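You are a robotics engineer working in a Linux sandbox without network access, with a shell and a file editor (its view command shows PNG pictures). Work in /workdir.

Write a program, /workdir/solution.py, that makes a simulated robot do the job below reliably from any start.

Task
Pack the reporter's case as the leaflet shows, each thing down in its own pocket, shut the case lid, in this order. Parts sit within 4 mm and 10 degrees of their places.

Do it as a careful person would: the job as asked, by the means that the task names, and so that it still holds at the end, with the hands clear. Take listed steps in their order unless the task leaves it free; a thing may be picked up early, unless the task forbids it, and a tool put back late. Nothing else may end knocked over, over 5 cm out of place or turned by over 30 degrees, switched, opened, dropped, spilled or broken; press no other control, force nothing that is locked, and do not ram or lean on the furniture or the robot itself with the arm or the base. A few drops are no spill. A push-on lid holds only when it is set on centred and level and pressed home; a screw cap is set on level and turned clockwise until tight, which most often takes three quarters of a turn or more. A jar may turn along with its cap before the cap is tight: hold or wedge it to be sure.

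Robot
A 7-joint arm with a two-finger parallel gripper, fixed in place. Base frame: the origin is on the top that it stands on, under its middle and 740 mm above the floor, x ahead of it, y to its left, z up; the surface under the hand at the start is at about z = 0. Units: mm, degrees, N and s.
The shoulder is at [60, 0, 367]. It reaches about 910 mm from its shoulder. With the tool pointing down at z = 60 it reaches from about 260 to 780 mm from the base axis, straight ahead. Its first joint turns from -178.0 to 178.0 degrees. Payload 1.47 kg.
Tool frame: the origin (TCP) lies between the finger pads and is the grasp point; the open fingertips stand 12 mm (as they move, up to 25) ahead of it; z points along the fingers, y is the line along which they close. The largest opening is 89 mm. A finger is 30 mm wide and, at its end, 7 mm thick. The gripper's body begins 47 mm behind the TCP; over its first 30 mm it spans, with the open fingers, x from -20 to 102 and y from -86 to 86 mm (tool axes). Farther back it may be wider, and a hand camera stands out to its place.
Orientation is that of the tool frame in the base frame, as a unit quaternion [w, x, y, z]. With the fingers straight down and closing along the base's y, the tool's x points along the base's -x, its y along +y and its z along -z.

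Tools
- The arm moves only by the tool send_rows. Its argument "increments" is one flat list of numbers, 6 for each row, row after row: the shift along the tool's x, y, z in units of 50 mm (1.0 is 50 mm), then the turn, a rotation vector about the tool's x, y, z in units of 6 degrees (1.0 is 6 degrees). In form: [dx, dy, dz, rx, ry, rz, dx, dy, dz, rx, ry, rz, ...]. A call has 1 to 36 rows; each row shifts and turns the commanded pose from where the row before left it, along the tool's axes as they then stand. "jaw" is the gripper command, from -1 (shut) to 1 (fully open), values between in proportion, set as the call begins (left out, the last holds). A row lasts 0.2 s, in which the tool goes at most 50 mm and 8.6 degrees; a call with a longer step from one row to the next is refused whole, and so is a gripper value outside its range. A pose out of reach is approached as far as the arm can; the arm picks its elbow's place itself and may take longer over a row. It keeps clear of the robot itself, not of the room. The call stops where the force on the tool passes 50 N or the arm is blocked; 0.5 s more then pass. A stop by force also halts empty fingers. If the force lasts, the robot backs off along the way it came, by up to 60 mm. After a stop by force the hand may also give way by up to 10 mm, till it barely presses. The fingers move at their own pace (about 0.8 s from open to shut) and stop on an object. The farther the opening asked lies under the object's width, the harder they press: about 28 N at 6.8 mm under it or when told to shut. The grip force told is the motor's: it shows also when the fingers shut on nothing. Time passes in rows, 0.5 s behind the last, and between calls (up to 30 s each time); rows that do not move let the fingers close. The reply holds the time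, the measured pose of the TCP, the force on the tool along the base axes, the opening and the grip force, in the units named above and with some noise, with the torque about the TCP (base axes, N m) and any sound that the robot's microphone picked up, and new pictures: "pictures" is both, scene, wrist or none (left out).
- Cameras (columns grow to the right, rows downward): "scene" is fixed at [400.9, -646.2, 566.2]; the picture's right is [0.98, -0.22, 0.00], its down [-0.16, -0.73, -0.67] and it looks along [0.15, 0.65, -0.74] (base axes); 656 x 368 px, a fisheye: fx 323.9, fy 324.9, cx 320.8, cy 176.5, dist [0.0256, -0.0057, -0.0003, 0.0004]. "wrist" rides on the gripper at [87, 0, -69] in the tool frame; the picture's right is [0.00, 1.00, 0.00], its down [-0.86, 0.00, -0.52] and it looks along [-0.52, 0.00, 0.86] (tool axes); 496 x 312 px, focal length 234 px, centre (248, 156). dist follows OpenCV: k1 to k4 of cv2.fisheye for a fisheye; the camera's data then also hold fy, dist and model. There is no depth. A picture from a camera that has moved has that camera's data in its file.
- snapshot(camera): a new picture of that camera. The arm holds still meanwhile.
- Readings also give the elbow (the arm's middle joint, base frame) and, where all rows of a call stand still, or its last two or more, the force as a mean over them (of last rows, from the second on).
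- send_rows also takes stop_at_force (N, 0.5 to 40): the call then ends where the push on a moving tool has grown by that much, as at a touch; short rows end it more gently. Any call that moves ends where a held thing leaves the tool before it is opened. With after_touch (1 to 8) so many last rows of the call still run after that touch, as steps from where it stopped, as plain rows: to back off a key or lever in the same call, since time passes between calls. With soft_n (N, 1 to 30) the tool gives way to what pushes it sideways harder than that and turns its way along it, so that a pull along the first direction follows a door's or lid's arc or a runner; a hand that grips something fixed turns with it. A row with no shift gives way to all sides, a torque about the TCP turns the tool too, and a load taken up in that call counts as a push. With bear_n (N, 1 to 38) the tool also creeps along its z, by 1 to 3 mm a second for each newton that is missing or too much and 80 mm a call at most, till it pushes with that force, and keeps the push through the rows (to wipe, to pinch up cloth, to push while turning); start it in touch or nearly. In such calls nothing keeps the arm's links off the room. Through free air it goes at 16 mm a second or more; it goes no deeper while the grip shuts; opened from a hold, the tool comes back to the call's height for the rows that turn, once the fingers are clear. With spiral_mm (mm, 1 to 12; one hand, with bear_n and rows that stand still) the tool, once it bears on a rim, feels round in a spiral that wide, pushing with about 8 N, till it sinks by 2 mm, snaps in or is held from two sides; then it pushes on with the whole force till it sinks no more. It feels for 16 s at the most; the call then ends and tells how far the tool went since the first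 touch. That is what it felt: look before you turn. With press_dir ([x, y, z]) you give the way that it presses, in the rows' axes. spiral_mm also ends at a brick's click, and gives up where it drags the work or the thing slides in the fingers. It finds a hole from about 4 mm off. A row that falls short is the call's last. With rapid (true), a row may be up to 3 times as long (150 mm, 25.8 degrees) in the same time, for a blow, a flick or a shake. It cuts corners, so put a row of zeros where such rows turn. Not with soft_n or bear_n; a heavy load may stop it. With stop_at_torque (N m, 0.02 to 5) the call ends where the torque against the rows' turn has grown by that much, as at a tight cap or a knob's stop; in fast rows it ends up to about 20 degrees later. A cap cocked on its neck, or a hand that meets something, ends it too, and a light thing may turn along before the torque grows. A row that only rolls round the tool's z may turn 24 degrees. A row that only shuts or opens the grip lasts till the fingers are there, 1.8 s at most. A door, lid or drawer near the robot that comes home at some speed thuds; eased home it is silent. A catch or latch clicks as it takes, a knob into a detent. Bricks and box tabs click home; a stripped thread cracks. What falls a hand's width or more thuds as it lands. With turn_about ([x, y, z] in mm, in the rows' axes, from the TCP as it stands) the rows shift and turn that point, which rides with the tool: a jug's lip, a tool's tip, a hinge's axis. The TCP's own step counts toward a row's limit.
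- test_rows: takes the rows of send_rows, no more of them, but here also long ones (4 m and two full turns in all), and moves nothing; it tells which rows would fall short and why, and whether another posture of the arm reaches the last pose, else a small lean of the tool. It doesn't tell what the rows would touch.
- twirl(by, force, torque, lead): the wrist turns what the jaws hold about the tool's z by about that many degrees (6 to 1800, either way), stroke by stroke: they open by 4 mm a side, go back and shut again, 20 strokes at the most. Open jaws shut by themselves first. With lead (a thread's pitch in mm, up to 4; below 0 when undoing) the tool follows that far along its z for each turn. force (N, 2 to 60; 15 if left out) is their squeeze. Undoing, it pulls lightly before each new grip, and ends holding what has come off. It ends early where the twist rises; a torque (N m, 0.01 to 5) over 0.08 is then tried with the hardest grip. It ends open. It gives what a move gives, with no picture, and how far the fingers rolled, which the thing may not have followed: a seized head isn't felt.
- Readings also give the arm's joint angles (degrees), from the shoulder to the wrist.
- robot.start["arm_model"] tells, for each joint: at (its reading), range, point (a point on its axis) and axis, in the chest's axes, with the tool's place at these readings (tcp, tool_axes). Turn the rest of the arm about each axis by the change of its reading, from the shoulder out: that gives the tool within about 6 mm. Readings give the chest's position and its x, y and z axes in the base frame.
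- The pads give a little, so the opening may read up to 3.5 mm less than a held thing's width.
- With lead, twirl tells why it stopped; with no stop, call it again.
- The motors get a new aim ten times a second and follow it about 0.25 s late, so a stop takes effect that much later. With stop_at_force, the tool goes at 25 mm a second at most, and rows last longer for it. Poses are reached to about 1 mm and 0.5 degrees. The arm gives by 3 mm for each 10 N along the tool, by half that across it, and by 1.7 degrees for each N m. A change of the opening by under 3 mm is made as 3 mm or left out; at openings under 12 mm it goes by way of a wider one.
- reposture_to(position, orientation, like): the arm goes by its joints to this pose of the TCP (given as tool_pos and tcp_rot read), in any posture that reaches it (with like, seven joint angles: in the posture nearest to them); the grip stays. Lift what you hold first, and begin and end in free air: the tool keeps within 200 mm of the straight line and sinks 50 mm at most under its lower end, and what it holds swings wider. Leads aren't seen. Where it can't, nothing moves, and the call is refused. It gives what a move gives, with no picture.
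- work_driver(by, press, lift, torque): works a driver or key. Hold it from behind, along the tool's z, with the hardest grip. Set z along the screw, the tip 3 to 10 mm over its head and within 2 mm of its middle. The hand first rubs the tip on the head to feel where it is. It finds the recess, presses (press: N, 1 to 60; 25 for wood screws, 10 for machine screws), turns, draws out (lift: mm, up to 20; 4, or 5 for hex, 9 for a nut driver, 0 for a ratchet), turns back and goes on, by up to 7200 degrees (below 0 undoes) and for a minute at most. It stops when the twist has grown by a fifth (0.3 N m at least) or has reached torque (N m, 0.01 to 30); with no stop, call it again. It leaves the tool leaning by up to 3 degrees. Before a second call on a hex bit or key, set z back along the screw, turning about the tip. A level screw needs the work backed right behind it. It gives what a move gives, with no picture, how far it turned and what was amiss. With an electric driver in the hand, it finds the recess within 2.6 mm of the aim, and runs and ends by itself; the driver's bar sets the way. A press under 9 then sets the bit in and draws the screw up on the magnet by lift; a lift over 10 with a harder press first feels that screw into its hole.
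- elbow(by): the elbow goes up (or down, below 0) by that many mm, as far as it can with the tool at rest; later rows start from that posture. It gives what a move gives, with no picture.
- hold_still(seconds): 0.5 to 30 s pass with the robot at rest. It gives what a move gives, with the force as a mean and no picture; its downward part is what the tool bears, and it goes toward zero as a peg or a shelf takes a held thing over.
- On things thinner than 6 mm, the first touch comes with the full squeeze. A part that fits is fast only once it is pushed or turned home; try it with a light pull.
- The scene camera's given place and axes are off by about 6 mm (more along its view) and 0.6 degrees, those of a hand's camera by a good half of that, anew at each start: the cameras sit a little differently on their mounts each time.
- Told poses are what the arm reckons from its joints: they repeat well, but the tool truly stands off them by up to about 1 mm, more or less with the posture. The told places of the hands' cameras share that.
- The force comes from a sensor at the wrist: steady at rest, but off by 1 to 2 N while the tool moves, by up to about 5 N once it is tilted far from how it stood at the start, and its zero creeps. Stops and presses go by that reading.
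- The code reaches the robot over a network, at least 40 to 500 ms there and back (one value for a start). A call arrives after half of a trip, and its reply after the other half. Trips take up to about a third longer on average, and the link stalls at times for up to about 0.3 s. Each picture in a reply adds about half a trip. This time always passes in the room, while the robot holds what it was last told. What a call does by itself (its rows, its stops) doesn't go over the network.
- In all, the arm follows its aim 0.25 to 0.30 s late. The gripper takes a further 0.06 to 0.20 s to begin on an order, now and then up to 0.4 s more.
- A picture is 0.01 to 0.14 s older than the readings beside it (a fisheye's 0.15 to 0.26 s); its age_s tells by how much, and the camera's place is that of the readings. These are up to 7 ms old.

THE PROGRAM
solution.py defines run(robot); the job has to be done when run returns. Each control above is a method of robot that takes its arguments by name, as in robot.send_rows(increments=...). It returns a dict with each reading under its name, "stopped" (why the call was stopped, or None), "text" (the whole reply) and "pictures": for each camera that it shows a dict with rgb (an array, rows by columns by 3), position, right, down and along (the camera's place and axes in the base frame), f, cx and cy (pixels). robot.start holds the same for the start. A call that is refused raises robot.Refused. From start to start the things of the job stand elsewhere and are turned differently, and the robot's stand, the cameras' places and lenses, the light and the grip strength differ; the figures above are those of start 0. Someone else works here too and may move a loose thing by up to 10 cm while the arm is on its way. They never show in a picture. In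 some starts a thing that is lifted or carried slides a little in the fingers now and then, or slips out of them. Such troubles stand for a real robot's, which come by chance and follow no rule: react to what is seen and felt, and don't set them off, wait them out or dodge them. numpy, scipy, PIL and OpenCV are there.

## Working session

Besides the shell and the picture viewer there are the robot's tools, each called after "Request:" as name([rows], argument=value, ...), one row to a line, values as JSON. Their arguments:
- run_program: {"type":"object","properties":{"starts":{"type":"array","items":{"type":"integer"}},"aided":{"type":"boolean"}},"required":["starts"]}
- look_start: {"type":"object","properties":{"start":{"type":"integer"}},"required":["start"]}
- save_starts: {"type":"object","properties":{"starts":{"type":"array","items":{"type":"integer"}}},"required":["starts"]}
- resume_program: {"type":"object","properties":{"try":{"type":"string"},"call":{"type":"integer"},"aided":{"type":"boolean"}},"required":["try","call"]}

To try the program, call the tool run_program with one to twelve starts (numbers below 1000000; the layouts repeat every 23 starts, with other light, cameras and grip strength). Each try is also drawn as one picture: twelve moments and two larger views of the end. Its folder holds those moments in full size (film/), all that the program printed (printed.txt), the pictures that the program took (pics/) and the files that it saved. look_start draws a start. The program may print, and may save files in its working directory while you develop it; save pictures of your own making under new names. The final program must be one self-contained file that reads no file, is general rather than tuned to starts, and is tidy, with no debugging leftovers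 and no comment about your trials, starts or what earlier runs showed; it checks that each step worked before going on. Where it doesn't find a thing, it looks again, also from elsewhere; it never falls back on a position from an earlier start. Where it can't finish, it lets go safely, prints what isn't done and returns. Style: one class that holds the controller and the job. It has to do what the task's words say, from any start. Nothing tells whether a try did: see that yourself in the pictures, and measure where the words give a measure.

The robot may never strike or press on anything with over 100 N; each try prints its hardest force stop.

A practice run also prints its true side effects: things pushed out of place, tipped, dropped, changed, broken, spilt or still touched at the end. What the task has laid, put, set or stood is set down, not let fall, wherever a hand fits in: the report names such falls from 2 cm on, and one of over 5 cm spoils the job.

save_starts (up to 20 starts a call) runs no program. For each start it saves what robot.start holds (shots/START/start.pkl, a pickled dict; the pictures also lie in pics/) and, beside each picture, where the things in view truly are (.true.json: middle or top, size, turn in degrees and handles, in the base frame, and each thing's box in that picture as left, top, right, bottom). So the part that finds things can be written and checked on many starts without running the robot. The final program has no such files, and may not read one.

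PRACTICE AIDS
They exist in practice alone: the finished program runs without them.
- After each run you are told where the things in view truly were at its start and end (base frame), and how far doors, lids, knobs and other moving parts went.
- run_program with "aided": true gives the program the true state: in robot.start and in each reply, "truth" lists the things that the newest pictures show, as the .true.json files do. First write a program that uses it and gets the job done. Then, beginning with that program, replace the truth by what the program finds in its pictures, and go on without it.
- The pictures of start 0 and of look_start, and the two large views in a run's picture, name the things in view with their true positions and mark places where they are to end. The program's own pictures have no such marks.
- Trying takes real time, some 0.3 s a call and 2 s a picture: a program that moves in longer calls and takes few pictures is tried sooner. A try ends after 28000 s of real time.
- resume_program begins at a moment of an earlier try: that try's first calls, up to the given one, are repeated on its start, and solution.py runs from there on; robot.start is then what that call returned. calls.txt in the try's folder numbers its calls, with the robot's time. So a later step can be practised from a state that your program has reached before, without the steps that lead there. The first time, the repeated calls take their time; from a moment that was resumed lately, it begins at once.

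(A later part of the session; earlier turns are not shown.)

```bash
cd /workdir && cat src/60_parts.py
```

```text
    # ------------------------------------------------------------------ matching parts to pictures

    @staticmethod
    def ramp(value, low, high):
        return np.clip((value - low) / (high - low), 0, 1)

    def tone(self, name, view):
        """How well each pixel matches a tone, from 0 to 1."""
        if name not in view.tones:
            red, green, blue = np.moveaxis(view.image, -1, 0)
            bright = view.image.max(-1)
            vivid = np.ptp(view.image, axis=-1) / bright
            if name in HUES:
                hue, width = HUES[name]
                off = np.degrees(np.arctan2(np.sqrt(3) * (green - blue), 2 * red - green - blue)) - hue
                match = self.ramp(np.abs((off + 180) % 360 - 180), width, 0.6 * width)
                match *= self.ramp(vivid * np.clip(bright / 1.5, 1, 2), 0.15, 0.35)
                match = (np.maximum(match, self.ramp(bright, 0.8, 0.5)) if name == "core"
                         else match * self.ramp(bright, 0.2, 0.4))
            else:
                match = self.ramp(vivid, 0.5, 0.3) * (self.ramp(bright, 1.1, 1.6) if name == "white" else 1)
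            view.tones[name] = match.astype(np.float32)
        return view.tones[name]

    @staticmethod
    def profile(kind):
        width, _, length = SHAPES[kind][1]
        return np.array(PROFILES.get(kind, [(-length / 2, width / 2), (length / 2, width / 2)]), float)

    @lru_cache(maxsize=None)
    def wires(self, kind, spacing):
        """Points on a part's edges, each with its direction, the two faces there, a weight and a sense."""
        shape, size = SHAPES[kind]
        half, found = np.array(size) / 2, []

        def straight(start, end, *rest):
            length = norm(end - start)
            count = int(np.clip(round(length / spacing), 1, 40 / spacing))
            for place in (np.arange(count) + 0.5) / count * (length - 3) + 1.5:
                found.append((start + place * (end - start) / length, (end - start) / length, *rest))

        def circle(x, z, radius, faces, *rest):
            for bearing in np.linspace(0, 2 * np.pi, max(8, int(6 * radius / spacing)), endpoint=False):
                out = np.array([np.cos(bearing), np.sin(bearing), 0])
                found.append(((x, 0, z) + radius * out, np.cross(UP, out), *[a * UP + b * out for a, b in faces], *rest))

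        if shape == "box":
            for axis, one, other in product(range(3), (-1, 1), (-1, 1)):
                along, a, b = np.roll(np.eye(3), -axis, axis=0) * [[1], [one], [other]]
                for face, inward in ((a, b), (b, a)):
                    middle = (a + b) * half - BEVELS.get(kind, 0.6) * inward
                    straight(middle - along * half, middle + along * half, face, (a + b) / np.sqrt(2), 0, 0)
        else:
            knots = self.profile(kind)
            slopes = np.diff(np.vstack([knots[0] * (1, 0), knots, knots[-1] * (1, 0)]), axis=0)
            faces = slopes[:, ::-1] * (-1, 1) / norm(slopes, axis=1, keepdims=True)
            for (z, radius), below, above in zip(knots, faces, faces[1:]):
                circle(0, z, radius, (below, above), 0.6 * (below @ above < 0.2), 0)
        for start, end, width, sense in PANELS.get(kind, []):
            corners = np.c_[(start, end, end, start), (-width, -width, width, width), np.full(4, half[2])]
            for a, b in zip(corners, np.roll(corners, -1, axis=0)):
                straight(a, b, UP, UP, 3, sense)
        for x, radius, sense in DISCS.get(kind, []):
            circle(x, half[2], radius, [(1, 0)] * 2, 2, sense)
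        for z, sense in BANDS.get(kind, []):
            circle(0, z, half[0], [(0, 1)] * 2, 1.5, sense)
        return [np.array(column, float) for column in zip(*found)]

    def eyes(self, poses, view):
        """Where the camera is in each pose's frame."""
        return np.einsum("nij,ni->nj", poses[:, :3, :3], self.eye(view) - poses[:, :3, 3])

    def outline(self, kind, poses, view, spacing):
        """The edges that a view shows of a part at each pose: points, directions, weights and senses."""
        points, directions, one, other, weight, senses = self.wires(kind, spacing)
        eyes = self.eyes(poses, view)
        one, other = ((eyes @ face.T - (points * face).sum(1)) / norm(eyes, axis=1)[:, None] for face in (one, other))
        weights = [((one > 0) ^ (other > 0)) + weight * (np.minimum(one, other) > 0) * (one + other > 0.7)]
        points = [np.broadcast_to(points, (len(poses),) + points.shape)]
        if SHAPES[kind][0] == "round":
            heights, radii = self.profile(kind).T
            low, high = heights[radii > radii.max() - 1][[0, -1]]
            away = np.hypot(eyes[:, 0], eyes[:, 1])
            count = int(np.clip((high - low) / spacing, 2, 70 / spacing))
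            for side, z in product((-1, 1), np.linspace(low + 3, high - 3, count)):
                radius = np.interp(z, heights, radii)
                bearing = np.arctan2(eyes[:, 1], eyes[:, 0]) + side * np.arccos(radius / np.maximum(away, radius))
                points.append(np.c_[radius * np.cos(bearing), radius * np.sin(bearing), z + 0 * bearing][:, None])
                weights.append((away > 0.25 * np.abs(eyes[:, 2]) + radius)[:, None])
                directions, senses = np.vstack([directions, UP]), np.append(senses, 0)
        return np.concatenate(points, 1), directions, np.concatenate(weights, 1), senses

    @staticmethod
    def edge_maps(view):
        """For eight directions, how clearly an edge of that direction passes near each pixel."""
        if view.edges is None:
            dx, dy = (cv2.Sobel(view.image, -1, *order, scale=1 / 8) for order in ((1, 0), (0, 1)))
            whole = (dx ** 2 + dy ** 2).mean(2) + 1e-9
            maps = []
            for slant in np.arange(8) * np.pi / 8:
                part = ((dy * np.cos(slant) - dx * np.sin(slant)) ** 2).mean(2)
                clear = (part / (part + (2 * view.faint) ** 2) * (part / whole) ** 2).astype(np.float32)
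                maps.append(cv2.GaussianBlur(clear, (0, 0), 0.8))
            view.edges = np.array(maps)
        return view.edges

    def pixel_index(self, view, points):
        pixels = np.clip(np.rint(self.project(view, points)), 0, np.array(view.image.shape[1::-1]) - 1)
        return pixels[..., 1].astype(int), pixels[..., 0].astype(int)

    def fronted(self, kind, poses, view):
        """The poses, those of a round part turned about its axis till x points to the camera."""
        if SHAPES[kind][0] == "box":
            return poses
        eyes, turned = self.eyes(poses, view), poses.copy()
        turned[:, :3, :3] @= Rotation.from_rotvec(np.arctan2(eyes[:, 1:2], eyes[:, :1]) * UP).as_matrix()
        return turned

    def contrasts(self, marks, poses, view):
        """For each mark and pose: how much lighter its light points look, and how well its face shows."""
        eyes, light = self.eyes(poses, view), np.log(view.image.mean(2))
        for face, *points in marks:
            dark, bright = (light[self.pixel_index(view, self.carry(poses, some))] for some in points)
            yield bright - dark, self.ramp(eyes @ face / norm(eyes, axis=1), 0.3, 0.8)

    def colour_match(self, kind, poses, view):
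        """How well the view's colours agree with the part at each pose, from 0 to 1."""
        poses = self.fronted(kind, poses, view)
        tones = np.prod([self.tone(name, view)[self.pixel_index(view, self.carry(poses, points))].mean(1)
                         for name, points in TONES[kind]], axis=0)
        agreed, weight = 0.07 if kind in CONTRASTS else 0.1, 0.1
        for lighter, shown in self.contrasts(CONTRASTS.get(kind, []), poses, view):
            agreed, weight = agreed + shown * np.clip(lighter / 0.25, -1, 1).mean(1), weight + shown
        return tones * np.maximum(agreed / weight, 0)

    def rough_match(self, kind, poses, views, seen):
        """How well each of many poses agrees with the colours and edges in the views that see it."""
        total = np.zeros(len(poses))
        for view, visible in zip(views, seen):
            if not visible.any():
                continue
            points, directions, weights, _ = self.outline(kind, poses[visible], view, 12)
            which, wire = np.nonzero(weights)
            owners = poses[visible][which]
            at = np.einsum("nij,nj->ni", owners[:, :3, :3], points[which, wire]) + owners[:, :3, 3]
            along = self.project(view, at + np.einsum("nij,nj->ni", owners[:, :3, :3], directions[wire]))
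            along -= self.project(view, at)
            slant = np.rint(np.arctan2(along[:, 1], along[:, 0]) * 8 / np.pi).astype(int) % 8
            clear = self.edge_maps(view)[(slant, *self.pixel_index(view, at))] * weights[which, wire]
            edges = np.bincount(which, clear, len(weights)) / (weights.sum(1) + 1e-9)
            total[visible] += edges * (0.1 + 0.9 * self.colour_match(kind, poses[visible], view))
        return total / (np.sum(seen, axis=0) + 0.5)

    def edges_of(self, kind, pose, views, reach, solids):
        """For each view, the part's outline points in sight and the picture's edges next to them."""
        found = []
        for view in views:
            (points,), directions, (weights,), senses = self.outline(kind, pose[None], view, 2.5)
            seen = (weights > 0) & self.in_sight(view, self.carry(pose, points), solids)
            if seen.sum() < 4:
                continue
            points = points[seen]
            pixels = self.project(view, self.carry(pose, points))
            along = self.project(view, self.carry(pose, points + 0.1 * directions[seen])) - pixels
            across = along[:, ::-1] * (1, -1) / (norm(along, axis=1, keepdims=True) + 1e-9)
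            offsets, strength = self.find_edges(view, pixels, across, reach, senses[seen])
            found.append(Record(view=view, points=points, across=across, offsets=offsets, weights=weights[seen],
                                edge=(pixels * across).sum(1) + offsets, share=weights[seen].sum() / weights.sum(),
                                trust=np.clip(strength / view.faint - 0.6, 0, 2) / 2))
        return found

    def fit_part(self, kind, pose, views, reaches, solids, freedom=np.eye(6), stiffness=0.3):
        """Moves a pose, within the freedom given, till the part's outline lies on the pictures' edges."""
        def misses(change):
            moved = self.nudged(pose, change @ freedom)
            return np.concatenate([((self.project(f.view, self.carry(moved, f.points)) * f.across).sum(1) - f.edge)
                                   * np.sqrt(f.trust * f.weights) for f in found])

        for reach in reaches:
            found = self.edges_of(kind, pose, views, reach, solids)
            if found:
                pose = self.nudged(pose, self.descend(misses, len(freedom), 0.25 * reach, stiffness) @ freedom)
        return pose

    def match(self, kind, pose, views, solids):
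        """How well a part at this pose explains the views (0 to 1), and how much of it they show."""
        found = self.edges_of(kind, pose, views, 2, solids)
        shown = sum(f.share for f in found)
        scores = [np.average(f.trust * np.exp(-0.5 * (f.offsets / 1.1) ** 2), weights=f.weights)
                  * (0.1 + 0.9 * self.colour_match(kind, pose[None], f.view)[0]) * f.share for f in found]
        return sum(scores) / max(shown, 1e-9), shown

    # ------------------------------------------------------------------ finding the parts

    def rests(self, kind):
        """The ways a part can rest on a level surface, as (turn, headings to try)."""
        shape, size = SHAPES[kind]
        if shape == "round":
            lying = (self.turn(y=90), range(0, 360, 3 if size[2] > 100 else 15))
            return [lying] if size[2] > 100 else [(np.eye(4), [0]), lying]
        if size[0] > 60:
            return [(np.eye(4), range(0, 360, 6)), (self.turn(x=90), range(0, 360, 8))]
        return [(turn, range(0, 180, 12)) for turn in (np.eye(4), self.turn(x=90), self.turn(y=90))]

    def half_height(self, kind, pose):
        shape, size = SHAPES[kind]
        lean = np.abs(pose[2, :3])
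        return (lean @ size if shape == "box" else np.hypot(*lean[:2]) * size[0] + lean[2] * size[2]) / 2

    def levelled(self, kind, pose):
        """The pose turned on the spot into the nearest way of resting level."""
        up = pose[2, :3]
        if SHAPES[kind][0] == "round" and abs(up[2]) < 0.7:
            level = up * (1, 1, 0) / norm(up[:2])
        else:
            level = np.eye(3)[np.abs(up).argmax()] * np.sign(up)
        axis = np.cross(level, up)
        return pose @ self.turn(*axis / (norm(axis) + 1e-12) * self.angle(level, up))

    def near(self, point, solids, within=150):
        return [solid for solid in solids if self.distance(solid, point) < within]

    def right_way_round(self, kind, pose, views):
        """Of the poses with the same outline, the one that the part's fine marks speak for."""
        if kind not in FINE_MARKS:
            return pose @ self.turn(x=180) if kind == "tape" and pose[2, 2] < 0 else pose
        poses = np.array([pose @ self.turn(*half_turn) for half_turn in 180 * np.eye(4, 3, -1)])
        votes = 0.15 * poses[:, 2, 2]
        for view in views:
            if self.in_sight(view, pose[None, :3, 3], self.lid_solids())[0]:
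                marks = list(self.contrasts(FINE_MARKS[kind], poses, view))
                votes += (sum(lighter.mean(1) * shown for lighter, shown in marks)
                          / (sum(shown for _, shown in marks) + 0.5))
        return poses[votes.argmax()]

    def measure(self, kind, pose, views, solids, reaches=(4, 3, 2, 2)):
        """The part's pose from a guess. Where it rests level on a known surface, that is used too."""
        solids = self.near(pose[:3, 3], solids)
        pose = self.fit_part(kind, pose, views, reaches, solids)
        score, shown = self.match(kind, pose, views, solids)
        level = self.levelled(kind, pose)
        foot = level[2, 3] - self.half_height(kind, level)
        floors = [0, BOARD_TOP, RACK_TOP, FOAM_TOP, CRADLE_FLOOR if kind == "microphone" else BOARD_TOP]
        floors += [RACK_FLOOR] * len(self.near(np.append(pose[:2, 3], RACK_FLOOR), self.racks(), 0))
        floor = min(floors, key=lambda height: abs(height - foot))
        if norm(self.turn_between(pose, level)) < 10 and abs(foot - floor) < 4:
            level[2, 3] += floor - foot
            level = self.fit_part(kind, level, views, (2, 2), solids, np.eye(6)[[0, 1, 5]])
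            level_score = self.match(kind, level, views, solids)[0]
            if level_score > 0.85 * score:
                return Record(kind=kind, pose=level, score=max(score, level_score), shown=shown, level=True)
        return Record(kind=kind, pose=pose, score=score, shown=shown, level=False)

    def plausible(self, fit, but=None):
        """Whether a part could be there: resting on something, and neither in a rack nor in another part."""
        points = self.part_balls(fit.kind, fit.pose)[:, :3]
        inner = (points + fit.pose[:3, 3]) / 2
        others = [self.body(thing.kind, thing.pose) for thing in self.things if thing is not but]
        in_rack = fit.level and abs(points[:, 2].min() - RACK_FLOOR) < 0.5 and SHAPES[fit.kind][1][1] < 20
        firm = self.ground() + ([] if in_rack and fit.pose[2, 2] > 0.9 else self.racks())
        return (all(self.distance(solid, inner).min() > 0 for solid in others + firm)
                and all(self.distance(solid, points).min() > -4 for solid in firm)
                and any(self.distance(solid, points).min() < 4 for solid in self.ground() + self.scenery(but)))

    def spots(self, area):
        """Places where a part may rest within an area (x from, x to, y from, y to) of the board frame."""
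        x, y = (values.ravel() for values in np.meshgrid(np.arange(*area[:2], 2.5), np.arange(*area[2:], 2.5)))
        beyond = np.maximum(np.abs(x) - BOARD_SIZE[0] / 2, np.abs(y) - BOARD_SIZE[1] / 2)
        flat = self.carry(self.board, np.c_[x, y, 0 * x])
        rack = np.min([self.distance(solid, flat + 20 * UP) for solid in self.racks()], axis=0) < 0
        case = self.distance(self.case_solid(), flat + 20 * UP) < 0
        cradle = (np.abs(x - CRADLE[0][0][0]) < 4) & (y < -CASE_SIZE[1] / 2)
        levels = ((beyond > -3, 0), ((beyond < 8) & ~rack & ~case, BOARD_TOP), (rack, RACK_FLOOR), (rack, RACK_TOP),
                  (cradle, CRADLE_FLOOR), (case, FOAM_TOP))
        spots = np.vstack([flat[where] + height * UP for where, height in levels])
        return spots[np.min([self.distance(solid, spots + 25 * UP) for solid in self.fixtures()], axis=0) > 0]

    def guesses(self, kind, spots, seen, views):
        """Poses worth a closer fit for a kind of part, the best first."""
        name, anchor = CUES[kind]
        cues = [self.tone(name, view) if name else self.edge_maps(view).mean(0) for view in views]
        cues = [cv2.GaussianBlur(cue, (0, 0), min(SHAPES[kind][1]) / 4.5) for cue in cues]
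        patches = np.unique(spots // (30, 30, 1), axis=0, return_inverse=True)[1].ravel()
        poses, sights = [], []
        for turn, headings in self.rests(kind):
            anchors = spots + UP * (self.half_height(kind, turn) + turn[2, :3] @ anchor)
            cue = sum(np.sqrt(cue[self.pixel_index(view, anchors)]) * visible
                      for cue, view, visible in zip(cues, views, seen)) / (seen.sum(0) + 0.5)
            order = np.lexsort((-cue, patches))
            leaders = order[np.arange(len(order)) - np.searchsorted(patches[order], patches[order]) < 30]
            best = leaders[np.argsort(-cue[leaders])[:300 + 200 * self.missing(kind) if name in HUES else 2500]]
            turns = np.array([self.board @ self.turn(z=heading) @ turn for heading in headings])
            some = np.repeat(turns, len(best), axis=0)
            some[:, :3, 3] = np.tile(anchors[best], (len(turns), 1)) - some[:, :3, :3] @ anchor
            visible = np.tile(seen[:, best], len(turns))
            tipped, index = self.tipped_over_edge(kind, some)
            some, visible = np.concatenate([some, tipped]), np.concatenate([visible, visible[:, index]], axis=1)
            colour = sum(self.colour_match(kind, some, view) * sees for view, sees in zip(views, visible))
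            best = np.argsort(-colour / (visible.sum(0) + 0.5))[:15000 if kind == "white wallet" else 4000]
            poses.append(some[best])
            sights.append(visible[:, best])
        poses = np.concatenate(poses)
        scores = self.rough_match(kind, poses, views, np.concatenate(sights, axis=1))
        while scores.max() > 0.05:
            pose = poses[scores.argmax()]
            yield pose
            alike = poses[:, :3, 2] @ pose[:3, 2] > 0.9
            scores[norm(poses[:, :3, 3] - pose[:3, 3], axis=1) < 12 * alike] = 0

    def tipped_over_edge(self, kind, poses):
        """The upright poses near the board's edge, tilted as if they hung over it, and their indices."""
        size = SHAPES[kind][1]
        places = self.carry(inv(self.board), poses[:, :3, 3])
        tipped, indices = [poses[:0]], [np.zeros(0, int)]
        for axis, side, slope in product((0, 1), (-1, 1), (13, 26)):
            beyond = side * places[:, axis] - BOARD_SIZE[axis] / 2
            index = np.flatnonzero((beyond > -3) & (beyond < 25) & (poses[:, 2, 2] > 0.9) & (size[1] > 20))
            some = self.turn(*np.cross(UP, side * self.board[:3, axis]) * slope) @ poses[index]
            some[:, :3, 3] = poses[index, :3, 3]
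            some[:, 2, 3] = size[2] / 2 + 7
            tipped.append(some)
            indices.append(index)
        return np.concatenate(tipped), np.concatenate(indices)

    def missing(self, kind):
        return (sum(pocket.kind == kind for pocket in self.pockets)
                - sum(thing.kind == kind for thing in self.things))

    def detect(self, views, area, least=0.3):
        """Adds the missing parts that the views show within the area, the clearest matches first."""
        spots = self.spots(area)
        seen = np.array([self.in_sight(view, spots + 30 * UP, self.fixtures() + self.foam()) for view in views])
        free, fits = seen.sum(0) >= 2, []
        for thing in self.things:
            free &= self.distance(self.body(thing.kind, thing.pose), spots + 8 * UP) > 0
        for kind in filter(self.missing, SHAPES if free.any() else ()):
            for guess in islice(self.guesses(kind, spots[free], seen[:, free], views), 3 + 5 * self.missing(kind)):
                fits.append(self.measure(kind, guess, views, self.scenery()))
        self.dbg.setdefault('fits', []).extend(fits)  # DEV
        for fit in sorted(fits, key=lambda fit: -fit.score * fit.shown / (fit.shown + 0.5)):
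            if self.missing(fit.kind) and self.plausible(fit):
                score, shown = self.match(fit.kind, fit.pose, views, self.near(fit.pose[:3, 3], self.scenery()))
                fit.score = score  # DEV
                if score > least and shown > 1:
                    self.things.append(Record(kind=fit.kind, pose=self.right_way_round(fit.kind, fit.pose, views),
                                              level=fit.level, views=list(views), pocket=None, grip=None, misses=0))
                    fit.used = self.things[-1]  # DEV
```

```bash
cd /workdir && cat src/80_job.py dev/common.py dev/full.py dev/exp2.py off.py t_det.py t_rec.py; ls runs dev v
```

```text
    # ------------------------------------------------------------------ keeping track of things

    def search(self, place=None):
        """Looks for the missing parts: round a place if one is given, then everywhere, near and far."""
        rounds = [([(area, 5) for area in SIDES], 290), ([(area, 6) for area in SIDES] + [(EVERYWHERE, 5)], 230),
                  ([(EVERYWHERE, 10)], 380)]
        if place is not None:
            x, y, _ = self.carry(inv(self.board), place)
            rounds.insert(0, ([((x - 140, x + 140, y - 140, y + 140), 4)], 260))
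        self.set_jaws(0)
        for areas, height in rounds:
            views = [view for area, count in areas for view in self.survey(area, count, height)]
            self.track_case(views)
            bounds = np.array([area for area, _ in areas])
            self.detect(views, np.where([0, 1, 0, 1], bounds.max(0), bounds.min(0)))
            self.say('search', len(views), 'missing', list(filter(self.missing, SHAPES)))  # DEV
            if not any(map(self.missing, SHAPES)):
                break

    def forget(self, thing):
        """Drops what was known of a part that isn't where it was, and looks for it again."""
        self.say('forget', thing.kind)  # DEV
        self.things = [other for other in self.things if other is not thing]
        if thing.pocket:
            thing.pocket.thing = None
        self.search(thing.pose[:3, 3])

    def track_case(self, views):
        pass

    def gone(self, thing, view):
        """Whether the view shows a part's place, but not the part."""
        score, shown = self.match(thing.kind, thing.pose, [view], self.scenery(but=thing))
        return shown > 0.7 and score < 0.15

    # ------------------------------------------------------------------ taking and putting

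    def touch(self, goal, force=5.0):
        """Goes gently towards the goal. Returns how far short of it a touch has stopped the tool."""
        stopped = self.glide(goal, 5.0, stop_at_force=force)["stopped"]
        return norm(self.tool[:3, 3] - goal[:3, 3]) if stopped else 0.0

    def rise(self):
        """Lifts the hand straight up till it, or what it holds, is above all parts."""
        lowest = self.carry(self.tool, self.load_balls()[:, :3])[:, 2].min()
        if lowest < CARRY_HEIGHT - 3:
            eased = self.shift(0, 0, min(12, CARRY_HEIGHT - lowest)) @ self.aim
            self.follow(self.line(self.aim, eased, 6)
                        + self.line(eased, self.shift(0, 0, CARRY_HEIGHT - lowest) @ self.aim, 20))

    def holding(self, plan):
        return min(plan.width, SHAPES[self.held.kind][1][1] + 20) - 9 < self.opening < plan.width + 2.5

    def let_go(self, opening):
        """Opens the jaws and draws the hand back."""
        self.set_jaws(opening)
        self.held = None
        self.follow(self.line(self.aim, self.aim @ self.shift(0, 0, -APPROACH), 12))

    def take(self, thing, plan):
        """Looks at a part from close by, grips it and lifts it. Tells whether the hand now holds it."""
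        hold = inv(thing.pose) @ plan.source @ plan.hold
        self.set_jaws(plan.opening)
        if not self.travel(thing.pose @ hold @ self.shift(0, 0, -APPROACH)):
            return False
        view = self.look()
        solids = self.near(thing.pose[:3, 3], self.scenery(but=thing))
        if thing.level:
            pose = self.fit_part(thing.kind, thing.pose, [view], (5, 3, 2), solids, np.eye(6)[[0, 1, 5]])
        else:
            pose = self.fit_part(thing.kind, thing.pose, thing.views + [view], (3, 2, 2), solids)
            pose = self.fit_part(thing.kind, pose, [view], (4, 2), solids, np.eye(6)[:2])
        score, shown = self.match(thing.kind, pose, [view], solids)
        self.say('take', thing.kind, 'cost', plan.cost, 'd', pose[:3, 3] - thing.pose[:3, 3], self.turn_between(thing.pose, pose)[2], 'score', score, shown)  # DEV
        self.rec('take', thing.kind, pose, view)  # DEV
        moved = [other for other in self.things if other is not thing and not other.pocket and self.gone(other, view)]
        if score < 0.25 or moved:
            self.forget(thing if score < 0.25 else moved[0])
            return False
        thing.pose = pose
        goal = pose @ hold
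        self.glide(goal @ self.shift(0, 0, -APPROACH))
        if self.touch(goal) > 3:
            self.glide(goal @ self.shift(0, 0, -APPROACH), 12)
            self.forget(thing)
            return False
        self.settle(goal)
        thing.grip = inv(hold)
        self.set_jaws(0)
        self.held = thing
        self.say(' grip', self.opening, self.force)  # DEV
        if thing.pocket:
            thing.pocket.thing = thing.pocket = None
        if self.holding(plan):
            self.rise()
        if not self.holding(plan):
            self.let_go(plan.opening)
            self.forget(thing)
        return self.held is not None

    def put(self, thing, plan):
        """Carries the held part to its target and sets it down. Tells whether it got there."""
        thing.grip = inv(plan.hold)
        target = plan.target
        foot = target[2, 3] - self.half_height(thing.kind, target)
        if not self.travel(self.shift(0, 0, CARRY_HEIGHT - foot) @ target @ inv(thing.grip)) or not self.holding(plan):
            raise RuntimeError("lost")
        if plan.pocket:
            hover = self.shift(0, 0, FOAM_TOP + 7 - foot) @ target @ inv(thing.grip)
            self.rec('high', thing.kind, self.tool @ thing.grip, self.look())  # DEV
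            self.glide(hover, 12)
            self.settle(hover)
            view = self.look()
            self.rec('hover', thing.kind, self.tool @ thing.grip, view)  # DEV
        self.touch(self.shift(0, 0, -12) @ target @ inv(thing.grip))
        thing.pose = self.tool @ thing.grip
        self.say(' put', 'off', self.case[:3, :3].T @ (thing.pose[:3, 3] - target[:3, 3]), self.force, self.opening)  # DEV
        self.let_go(plan.width + RELEASE)
        thing.pose, thing.level, thing.views = target, True, []
        if plan.pocket:
            thing.pocket, plan.pocket.thing = plan.pocket, thing
        self.rec('after', thing.kind, thing.pose, self.look())  # DEV
        return True

    def fill(self, pocket):
        """Brings a part of the right kind into the pocket, by way of the board if need be."""
        for _ in range(5):
            loose = [thing for thing in self.things if thing.kind == pocket.kind and not thing.pocket]
            if pocket.thing or not loose:
                break
            options = [(self.plan_to_pocket(thing, pocket), thing) for thing in loose]
            if not any(plan for plan, _ in options):
                options = [(self.plan_to_board(thing), thing) for thing in loose]
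            if not any(plan for plan, _ in options):
                break
            plan, thing = min(options, key=lambda option: option[0].cost if option[0] else np.inf)
            if self.take(thing, plan):
                self.put(thing, plan)
        return pocket.thing is not None

    def do_job(self):
        self.find_case()
        self.search()
        for pocket in self.pockets:
            self.fill(pocket)

import pickle, time as _time, traceback
class Spy:
    """Dev wrapper: logs every call and reply."""
    def __init__(s, robot):
        s._r = robot; s.start = robot.start; s.Refused = robot.Refused; s.log = [('start', {}, robot.start)]; s.truth = robot.start.get('truth'); s.t = 0
    def __getattr__(s, name):
        f = getattr(s._r, name)
        def g(**kw):
            r = f(**kw); s.log.append((name, kw, r))
            if r.get('truth'): s.truth = r['truth']
            s.t = r.get('time', s.t)
            if r.get('stopped'): print('  #%d STOP' % (len(s.log) - 1), name, r['stopped'][8:].replace('the force on the tool changed by as much as was asked','touch')[:70].split(';')[0], r.get('contact_force'))
            for l in r['text'].split('\n'):
                if 'sound' in l or 'heard' in l: print('  #%d' % (len(s.log) - 1), l)
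            return r
        return g
    def save(s):
        pickle.dump(s.log, open('log.pkl', 'wb'))
def run(robot):
    robot = Spy(robot); p = CasePacker(robot); t0 = _time.time()
    try:
        p.do_job()
    except Exception:
        traceback.print_exc()
    finally:
        robot.save(); pickle.dump((p.board, p.mount), open('cal2.pkl', 'wb')); pickle.dump(p.dbg.get('rec'), open('rec.pkl', 'wb'))
        print('END t=%.0f calls=%d real=%.0f' % (robot.t, len(robot.log), _time.time() - t0))
def run(robot):
    robot = Spy(robot); robot.start.setdefault('arm_model', pickle.load(open('/workdir/shots/0/start.pkl','rb'))['arm_model']); p = CasePacker(robot)
    p.case, p.mount = pickle.load(open('/workdir/runs/009_start0/cal2.pkl', 'rb')); p.board = p.case
    try:
        def at(a, up=0): return p.shift(*(p.carry(p.lid_pose(a), (168, -60, 36 + up)) + 24.3 * UP - 7 * p.case[:3, 0])) @ p.turn(z=90) @ p.turn(x=180)
        p.glide(at(80, 10)); last = 80
        for a in (55, 30, 10, -3):
            r = p.follow([at(b) for b in np.arange(last - 1, a - .1, -1)], stop_at_force=25); last = a
            print(a, p.force, p.carry(inv(p.case), p.tool[:3, 3]).round(1)); p.pause(3); print(p.force)
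            p.glide(at(a, 30)); p.pause(10, pictures='scene'); p.glide(at(a + 3), 8); last = a + 3
        p.glide(p.shift(0,0,200) @ p.aim); p.pause(2, pictures='both')
    finally:
        robot.save(); pickle.dump((p.case, p.mount), open('cal2.pkl', 'wb'))
"""offline helpers"""
import pickle,glob,os,time
os.system('cd /workdir; cat src/[0-8]*.py > packer.py')
from packer import *
from mont import mont
np.set_printoptions(suppress=True,linewidth=200)
def load(run,cal=True):
    log=pickle.load(open(run+'/log.pkl','rb'))
    p=CasePacker(Record(start=log[0][2]));views=[];truth={}
    for i,(n,kw,r) in enumerate(log):
        if 'tool_pos' in r: p.note(r)
        for t in r.get('truth') or []: truth[(t['name'],tuple(t['centre']))]=t
        if 'wrist' in (r.get('pictures') or {}):
            v=p.make_view(r['pictures']['wrist']);v.rgb=r['pictures']['wrist']['rgb'];v.i=i;v.truth=r.get('truth');views.append(v)
    if cal:
        if os.path.exists(run+'/cal2.pkl'): p.case,p.mount=pickle.load(open(run+'/cal2.pkl','rb'));p.board=p.case
        else:
            p.case=p.fit_case(p.spot_case(views[0]),views[:1],(4,3,2,2))[0];p.calibrate(views[:4]);pickle.dump((p.case,p.mount),open(run+'/cal2.pkl','wb'))
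    p.log=log
    return p,views,list(truth.values())
def wire(p,v,solids,s=2,im=None,col=(0,255,255)):
    if im is None: im=cv2.resize(v.rgb[:,:,::-1],None,fx=s,fy=s,interpolation=cv2.INTER_CUBIC)
    for so in solids:
        if so.round:
            a=np.linspace(0,2*np.pi,25);L=[np.c_[np.cos(a),np.sin(a),a*0+z] for z in (-1,1)]
        else:
            q=np.array([(-1,-1),(-1,1),(1,1),(1,-1),(-1,-1)]);L=[np.c_[q,np.full(5,z)] for z in (-1,1)]+[np.array([(*c,-1),(*c,1)]) for c in q[:4]]
        for l in L:
            P=p.carry(so.pose,l*so.half)
            if (p.carry(inv(v.told),P)[:,2]<20).any(): continue
            u=(p.project(v,P)+.5)*s-.5
            cv2.polylines(im,[np.round(u*16).astype(np.int32)],False,col,1,cv2.LINE_AA,4)
    return im
SURVEYS=sorted(glob.glob('/workdir/runs/00[67]_start*'),key=lambda r:int(r.split('start')[1]))
from off import *
import sys
from multiprocessing import Pool
cv2.setNumThreads(1)
NAME={'field recorder':'recorder','interview microphone':'microphone','teal battery pack':'battery','green spare cell':'cell','barrel adaptor':'adaptor','red card wallet':'red wallet','blue card wallet':'blue wallet','white card wallet':'white wallet','gaffer tape roll':'tape','purple earphone pod':'pod','yellow wind muff':'muff','news cube':'cube'}
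def one(r):
    p,V,T=load(r);t0=time.time();out=[];p.dbg={}
    side=lambda v:p.carry(inv(p.case),p.eye(v))[1]>0
    A=[v for v in V[4:] if not side(v)];B=[v for v in V[4:] if side(v)]
    p.detect(A+B,(-230,200,-480,500))
    s=r.split('_')[-1]+' %.0fs '%(time.time()-t0)
    for k in SHAPES:
        tr=[np.array(t['centre']) for t in T if NAME.get(t['name'])==k]
        F=[f for f in p.dbg['fits'] if f.kind==k]
        used=[f for f in F if hasattr(f,'used')]
        rest=max([f.score for f in F if p.plausible(f)]+[0])
        s+=k[:4]+':'
        for f in used:
            e=min([norm(f.pose[:3,3]-c) for c in tr]+[999])
            s+='%d%s%s,'%(f.score*100,'' if e<1.3 else '(E%.1f)'%e if e<25 else '(?)' if e==999 else '(BAD)','' if f.level else 't%d'%p.angle(f.used.pose[:3,2],UP))
            if k in('battery','recorder'):
                y=[t['yaw'] for t in T if NAME.get(t['name'])==k][0];d=(np.degrees(np.arctan2(*f.used.pose[1::-1,0]))-y+180)%360-180
                if abs(d)>1: s+='(yaw%.0f)'%d
            if f.used.pose[2,2]<-.5: s+='(UPSIDE)'
        s+=('MISS' if p.missing(k) else '')+'/%d '%(rest*100)
    pickle.dump([(t.kind,t.pose,t.level) for t in p.things],open(r+'/things.pkl','wb'))
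    so=[p.body(t.kind,t.pose) for t in p.things]
    mont([wire(p,v,so,1.13) for v in A+B],3,1,r+'/det.png')
    return s
if __name__=='__main__':
    R=[r for r in SURVEYS if len(sys.argv)<2 or r.split('start')[1] in sys.argv[1:]]
    with Pool(2) as P:
        for s in P.imap(one,R): print(s,flush=True)
from off import *
import sys
r=glob.glob('runs/'+sys.argv[1]+'*')[0]
p,V,T=load(r);R={x[3]:x for x in pickle.load(open(r+'/rec.pkl','rb'))};V={v.i:v for v in V}
ims=[];lab=[]
for a in sys.argv[2:]:
    for i in ([i for i in V if int(a.split('-')[0])<=i<=int(a.split('-')[-1])] if a[0].isdigit() else [i for i,x in R.items() if all(w in x[0]+x[1] for w in a.split(':'))]):
        so=[]
        if i in R: so=[p.body(R[i][1],R[i][2])]
        ims.append(wire(p,V[i],so,1.2));lab.append('%d %s'%(i,R[i][0] if i in R else ''))
mont(ims,3,1,'v/a.png',lab)
dev:
base0.py
collect.py
common.py
exp1.py
exp2.py
full.py

runs:
003_start3
004_start6
005_start6
006_start12
007_start0
007_start1
007_start10
007_start11
007_start16
007_start18
007_start2
007_start20
007_start3
007_start4
007_start5
007_start9
008_start3
009_start0
010_start0

v:
a.png
avg.pkl
b.png
layouts.pkl
m0.png
m1.png
m2.png
m3.png
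mw.png
s0.png
s1.png
s2.png
s3.png
w0.png
w1.png
w2.png
w3.png
```

View /workdir/start0/pics/000_scene.png

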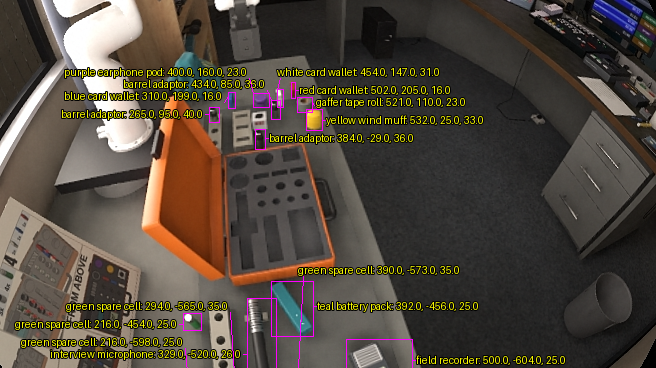

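```bash
cd /workdir && export OMP_NUM_THREADS=1 && cat runs/008_start3/printed.txt | cut -c1-200 | head -150; ls runs/008_start3; python3 t_rec.py 008 hover
```

```text
[7] case [384.72, -234.59] -0.19 mount [0.86, -0.87, 6.93] [0.09, -0.34, 0.26] 0.88 4
[28] search 10 missing []
[31] take battery cost 7.8 d [0.07, -0.2, 0.0] -1.78 score 0.0 1.0
[31] forget battery
[40] search 4 missing []
[43] take battery cost 11.24 d [-0.09, 0.37, 0.0] -0.12 score 0.77 1.0
[49]  grip 23.9 [-0.2, 1.8, 0.5]
  #56 STOP send_rows stopped in row 6: the force on the tool changed by as much as was asked; the commanded pose now lies on the ro [0.8, 0.1, -1.4]
[56]  put off [-0.26, 0.32, 0.35] [0.8, 0.1, -1.4] 23.9
[62] take microphone cost 28.69 d [-0.42, -0.79, 0.0] -0.0 score 0.82 0.87
[68]  grip 20.9 [1.6, 0.3, -1.2]
  #77 STOP send_rows stopped in row 7: the force on the tool changed by as much as was asked; the commanded pose now lies on the ro [0.2, 0.0, -2.0]
[77]  put off [0.48, -0.37, -0.39] [0.2, 0.0, -2.0] 20.9
[83] take recorder cost 16.91 d [0.42, -0.07, 0.0] 0.11 score 0.87 1.0
[89]  grip 50.0 [0.2, 0.0, -0.7]
  #98 STOP send_rows stopped in row 6: the force on the tool changed by as much as was asked; the commanded pose now lies on the ro [0.1, 0.1, -3.3]
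[98]  put off [-0.1, -0.92, 0.68] [0.1, 0.1, -3.3] 50.0
[104] take cell cost 9.51 d [-0.13, -1.28, 0.0] 0.0 score 0.69 1.0
[110]  grip 14.0 [0.0, -0.1, -1.0]
  #119 STOP send_rows stopped in row 10: the force on the tool changed by as much as was asked; the commanded pose now lies on the r [0.5, 0.1, -1.1]
[119]  put off [-0.03, 0.21, -1.53] [0.5, 0.1, -1.1] 13.7
[125] take cell cost 8.96 d [-0.26, -0.43, 0.0] 0.0 score 0.74 1.0
[131]  grip 14.0 [0.0, -0.1, -0.9]
  #139 STOP send_rows stopped in row 10: the force on the tool changed by as much as was asked; the commanded pose now lies on the r [0.6, -0.3, -0.4]
[139]  put off [0.72, 0.39, -2.23] [0.6, -0.3, -0.4] 14.0
[146] take cell cost 19.2 d [-1.17, -0.32, 0.0] 0.0 score 0.78 1.0
  #148 STOP send_rows stopped in row 10: the force on the tool changed by as much as was asked; the commanded pose now lies on the r [0.7, -1.1, -1.0]
[149] forget cell
[161] search 4 missing []
[165] take cell cost 19.2 d [-0.74, -0.16, 0.0] 0.0 score 0.73 0.98
  #167 STOP send_rows stopped in row 10: the force on the tool changed by as much as was asked; the commanded pose now lies on the r [0.7, -0.5, -0.6]
[168] forget cell
[180] search 4 missing []
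[184] take cell cost 19.2 d [-0.81, 1.13, 0.0] 0.0 score 0.8 1.0
  #186 STOP send_rows stopped in row 9: the force on the tool changed by as much as was asked; the commanded pose now lies on the ro [0.2, -1.1, -1.3]
[187] forget cell
[199] search 4 missing []
[203] take cell cost 19.2 d [-0.98, 0.65, 0.0] 0.0 score 0.32 1.0
  #205 STOP send_rows stopped in row 10: the force on the tool changed by as much as was asked; the commanded pose now lies on the r [0.7, -1.3, -0.8]
[206] forget cell
[218] search 4 missing []
[222] take cell cost 19.2 d [-0.84, 0.56, 0.0] 0.0 score 0.8 1.0
  #224 STOP send_rows stopped in row 10: the force on the tool changed by as much as was asked; the commanded pose now lies on the r [0.4, -0.6, -0.8]
[225] forget cell
[237] search 4 missing []
[241] take cell cost 19.2 d [-0.69, 0.57, 0.0] 0.0 score 0.79 1.0
  #243 STOP send_rows stopped in row 10: the force on the tool changed by as much as was asked; the commanded pose now lies on the r [0.8, -0.6, -0.8]
[244] forget cell
[256] search 4 missing []
[260] take cell cost 19.2 d [-0.68, 0.71, 0.0] 0.0 score 0.79 1.0
  #262 STOP send_rows stopped in row 9: the force on the tool changed by as much as was asked; the commanded pose now lies on the ro [0.3, -0.4, -1.0]
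[263] forget cell
[275] search 4 missing []
[279] take cell cost 19.2 d [-0.52, 0.74, 0.0] 0.0 score 0.8 1.0
  #281 STOP send_rows stopped in row 9: the force on the tool changed by as much as was asked; the commanded pose now lies on the ro [0.3, -0.3, -0.9]
[282] forget cell
[294] search 4 missing []
[298] take cell cost 19.2 d [-0.58, 0.73, 0.0] 0.0 score 0.8 1.0
  #300 STOP send_rows stopped in row 10: the force on the tool changed by as much as was asked; the commanded pose now lies on the r [0.6, -0.3, -0.6]
[301] forget cell
[313] search 4 missing []
[317] take cell cost 19.2 d [-0.84, 0.82, 0.0] 0.0 score 0.79 1.0
  #319 STOP send_rows stopped in row 10: the force on the tool changed by as much as was asked; the commanded pose now lies on the r [0.2, -0.6, -0.9]
[320] forget cell
[332] search 4 missing []
[335] take adaptor cost 9.58 d [0.75, 0.18, 0.0] 0.0 score 0.7 1.0
[341]  grip 18.7 [0.2, -0.1, -1.0]
  #348 STOP send_rows stopped in row 10: the force on the tool changed by as much as was asked; the commanded pose now lies on the r [0.0, 0.2, -0.5]
[348]  put off [-0.5, 0.26, -1.96] [0.0, 0.2, -0.5] 18.7
[354] take adaptor cost 10.73 d [0.61, -0.22, 0.0] 0.0 score 0.77 1.0
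[360]  grip 18.7 [0.2, 0.7, -0.8]
  #367 STOP send_rows stopped in row 10: the force on the tool changed by as much as was asked; the commanded pose now lies on the r [-0.8, 0.2, 0.0]
[367]  put off [-0.43, 0.55, -2.13] [-0.8, 0.2, 0.0] 18.7
[373] take adaptor cost 17.15 d [0.39, -0.45, 0.0] 0.0 score 0.82 0.94
[376]  grip 18.7 [0.2, 0.0, -0.6]
  #383 STOP send_rows stopped in row 10: the force on the tool changed by as much as was asked; the commanded pose now lies on the r [-0.1, 0.5, -0.4]
[383]  put off [0.09, 0.23, -2.21] [-0.1, 0.5, -0.4] 18.7
[389] take white wallet cost 16.83 d [-0.17, -0.38, 0.0] -1.3 score 0.93 0.91
[395]  grip 12.1 [0.3, 0.3, -1.2]
  #402 STOP send_rows stopped in row 3: the force on the tool changed by as much as was asked; the commanded pose now lies on the ro [0.2, -0.1, -0.4]
[402]  put off [-0.12, -0.11, 24.88] [0.2, -0.1, -0.4] 12.1
[408] take blue wallet cost 9.62 d [-0.32, 0.24, 0.0] -0.45 score 0.75 1.0
[414]  grip 12.1 [0.0, 0.2, -1.1]
  #423 STOP send_rows stopped in row 2: the force on the tool changed by as much as was asked; the commanded pose now lies on the ro [-1.3, 0.9, 3.6]
[423]  put off [0.88, -0.06, 29.16] [-1.3, 0.9, 3.6] 12.1
[429] take red wallet cost 14.47 d [0.29, -0.21, 0.0] 1.16 score 0.79 0.96
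[435]  grip 12.1 [0.3, -0.1, -0.9]
  #444 STOP send_rows stopped in row 2: the force on the tool changed by as much as was asked; the commanded pose now lies on the ro [-0.7, -0.1, 2.1]
[444]  put off [1.38, -0.11, 27.18] [-0.7, -0.1, 2.1] 12.1
[450] take cube cost 9.4 d [-0.13, 0.45, 0.0] 0.29 score 0.86 1.0
[456]  grip 38.0 [0.1, 0.1, -0.6]
  #465 STOP send_rows stopped in row 7: the force on the tool changed by as much as was asked; the commanded pose now lies on the ro [0.6, -0.4, -0.7]
[465]  put off [0.57, -0.26, -0.02] [0.6, -0.4, -0.7] 38.0
[471] take muff cost 17.39 d [-0.74, 0.49, 0.0] 0.01 score 0.86 1.0
[477]  grip 23.9 [-1.6, -0.7, 4.2]
[479] forget muff
[488] search 4 missing []
[491] take muff cost 17.38 d [-0.61, -0.54, 0.0] 0.0 score 0.84 1.0
[497]  grip 23.9 [-0.1, 0.0, 1.4]
[499] forget muff
[508] search 4 missing []
[511] take muff cost 17.38 d [-0.5, -0.68, 0.0] 0.01 score 0.84 1.0
[515]  grip 24.5 [-0.2, 0.0, 1.8]
[517] forget muff
[526] search 4 missing []
[529] take muff cost 17.37 d [-0.95, -0.58, 0.0] 0.0 score 0.85 1.0
[535]  grip 23.6 [-0.2, -0.2, 1.7]
[537] forget muff
[546] search 4 missing []
[549] take muff cost 17.37 d [-0.87, -0.62, 0.0] 0.0 score 0.85 1.0
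[555]  grip 23.6 [-0.6, -0.3, 2.4]
[557] forget muff
[566] search 4 missing []
[569] take pod cost 24.15 d [-0.33, 0.33, -0.02] 0.0 score 0.95 1.0
[575]  grip 39.2 [0.3, 0.0, -1.3]
  #584 STOP send_rows stopped in row 6: the force on the tool changed by as much as was asked; the commanded pose now lies on the ro [0.7, 0.0, -0.5]
[584]  put off [0.82, 0.0, 1.27] [0.7, 0.0, -0.5] 39.2
[590] take tape cost 29.44 d [0.46, -0.46, 0.0] 0.0 score 0.83 1.0
[596]  grip 41.2 [0.4, -0.3, -0.8]
  #602 STOP send_rows stopped in row 1: the force on the tool passed its limit at 60 N (the readings are from after the stop); the c [1.6, 0.0, -0.6]
  #605 STOP send_rows stopped in row 2: the force on the tool changed by as much as was asked; the commanded pose now lies on the ro [1.0, 1.1, 1.9]
[605]  put off [9.18, -0.75, 25.73] [1.0, 1.1, 1.9] 40.3
END t=1025 calls=609 real=1028
cal2.pkl
calls.txt
film
film.png
log.pkl
pics
printed.txt
rec.pkl
solution.py
```

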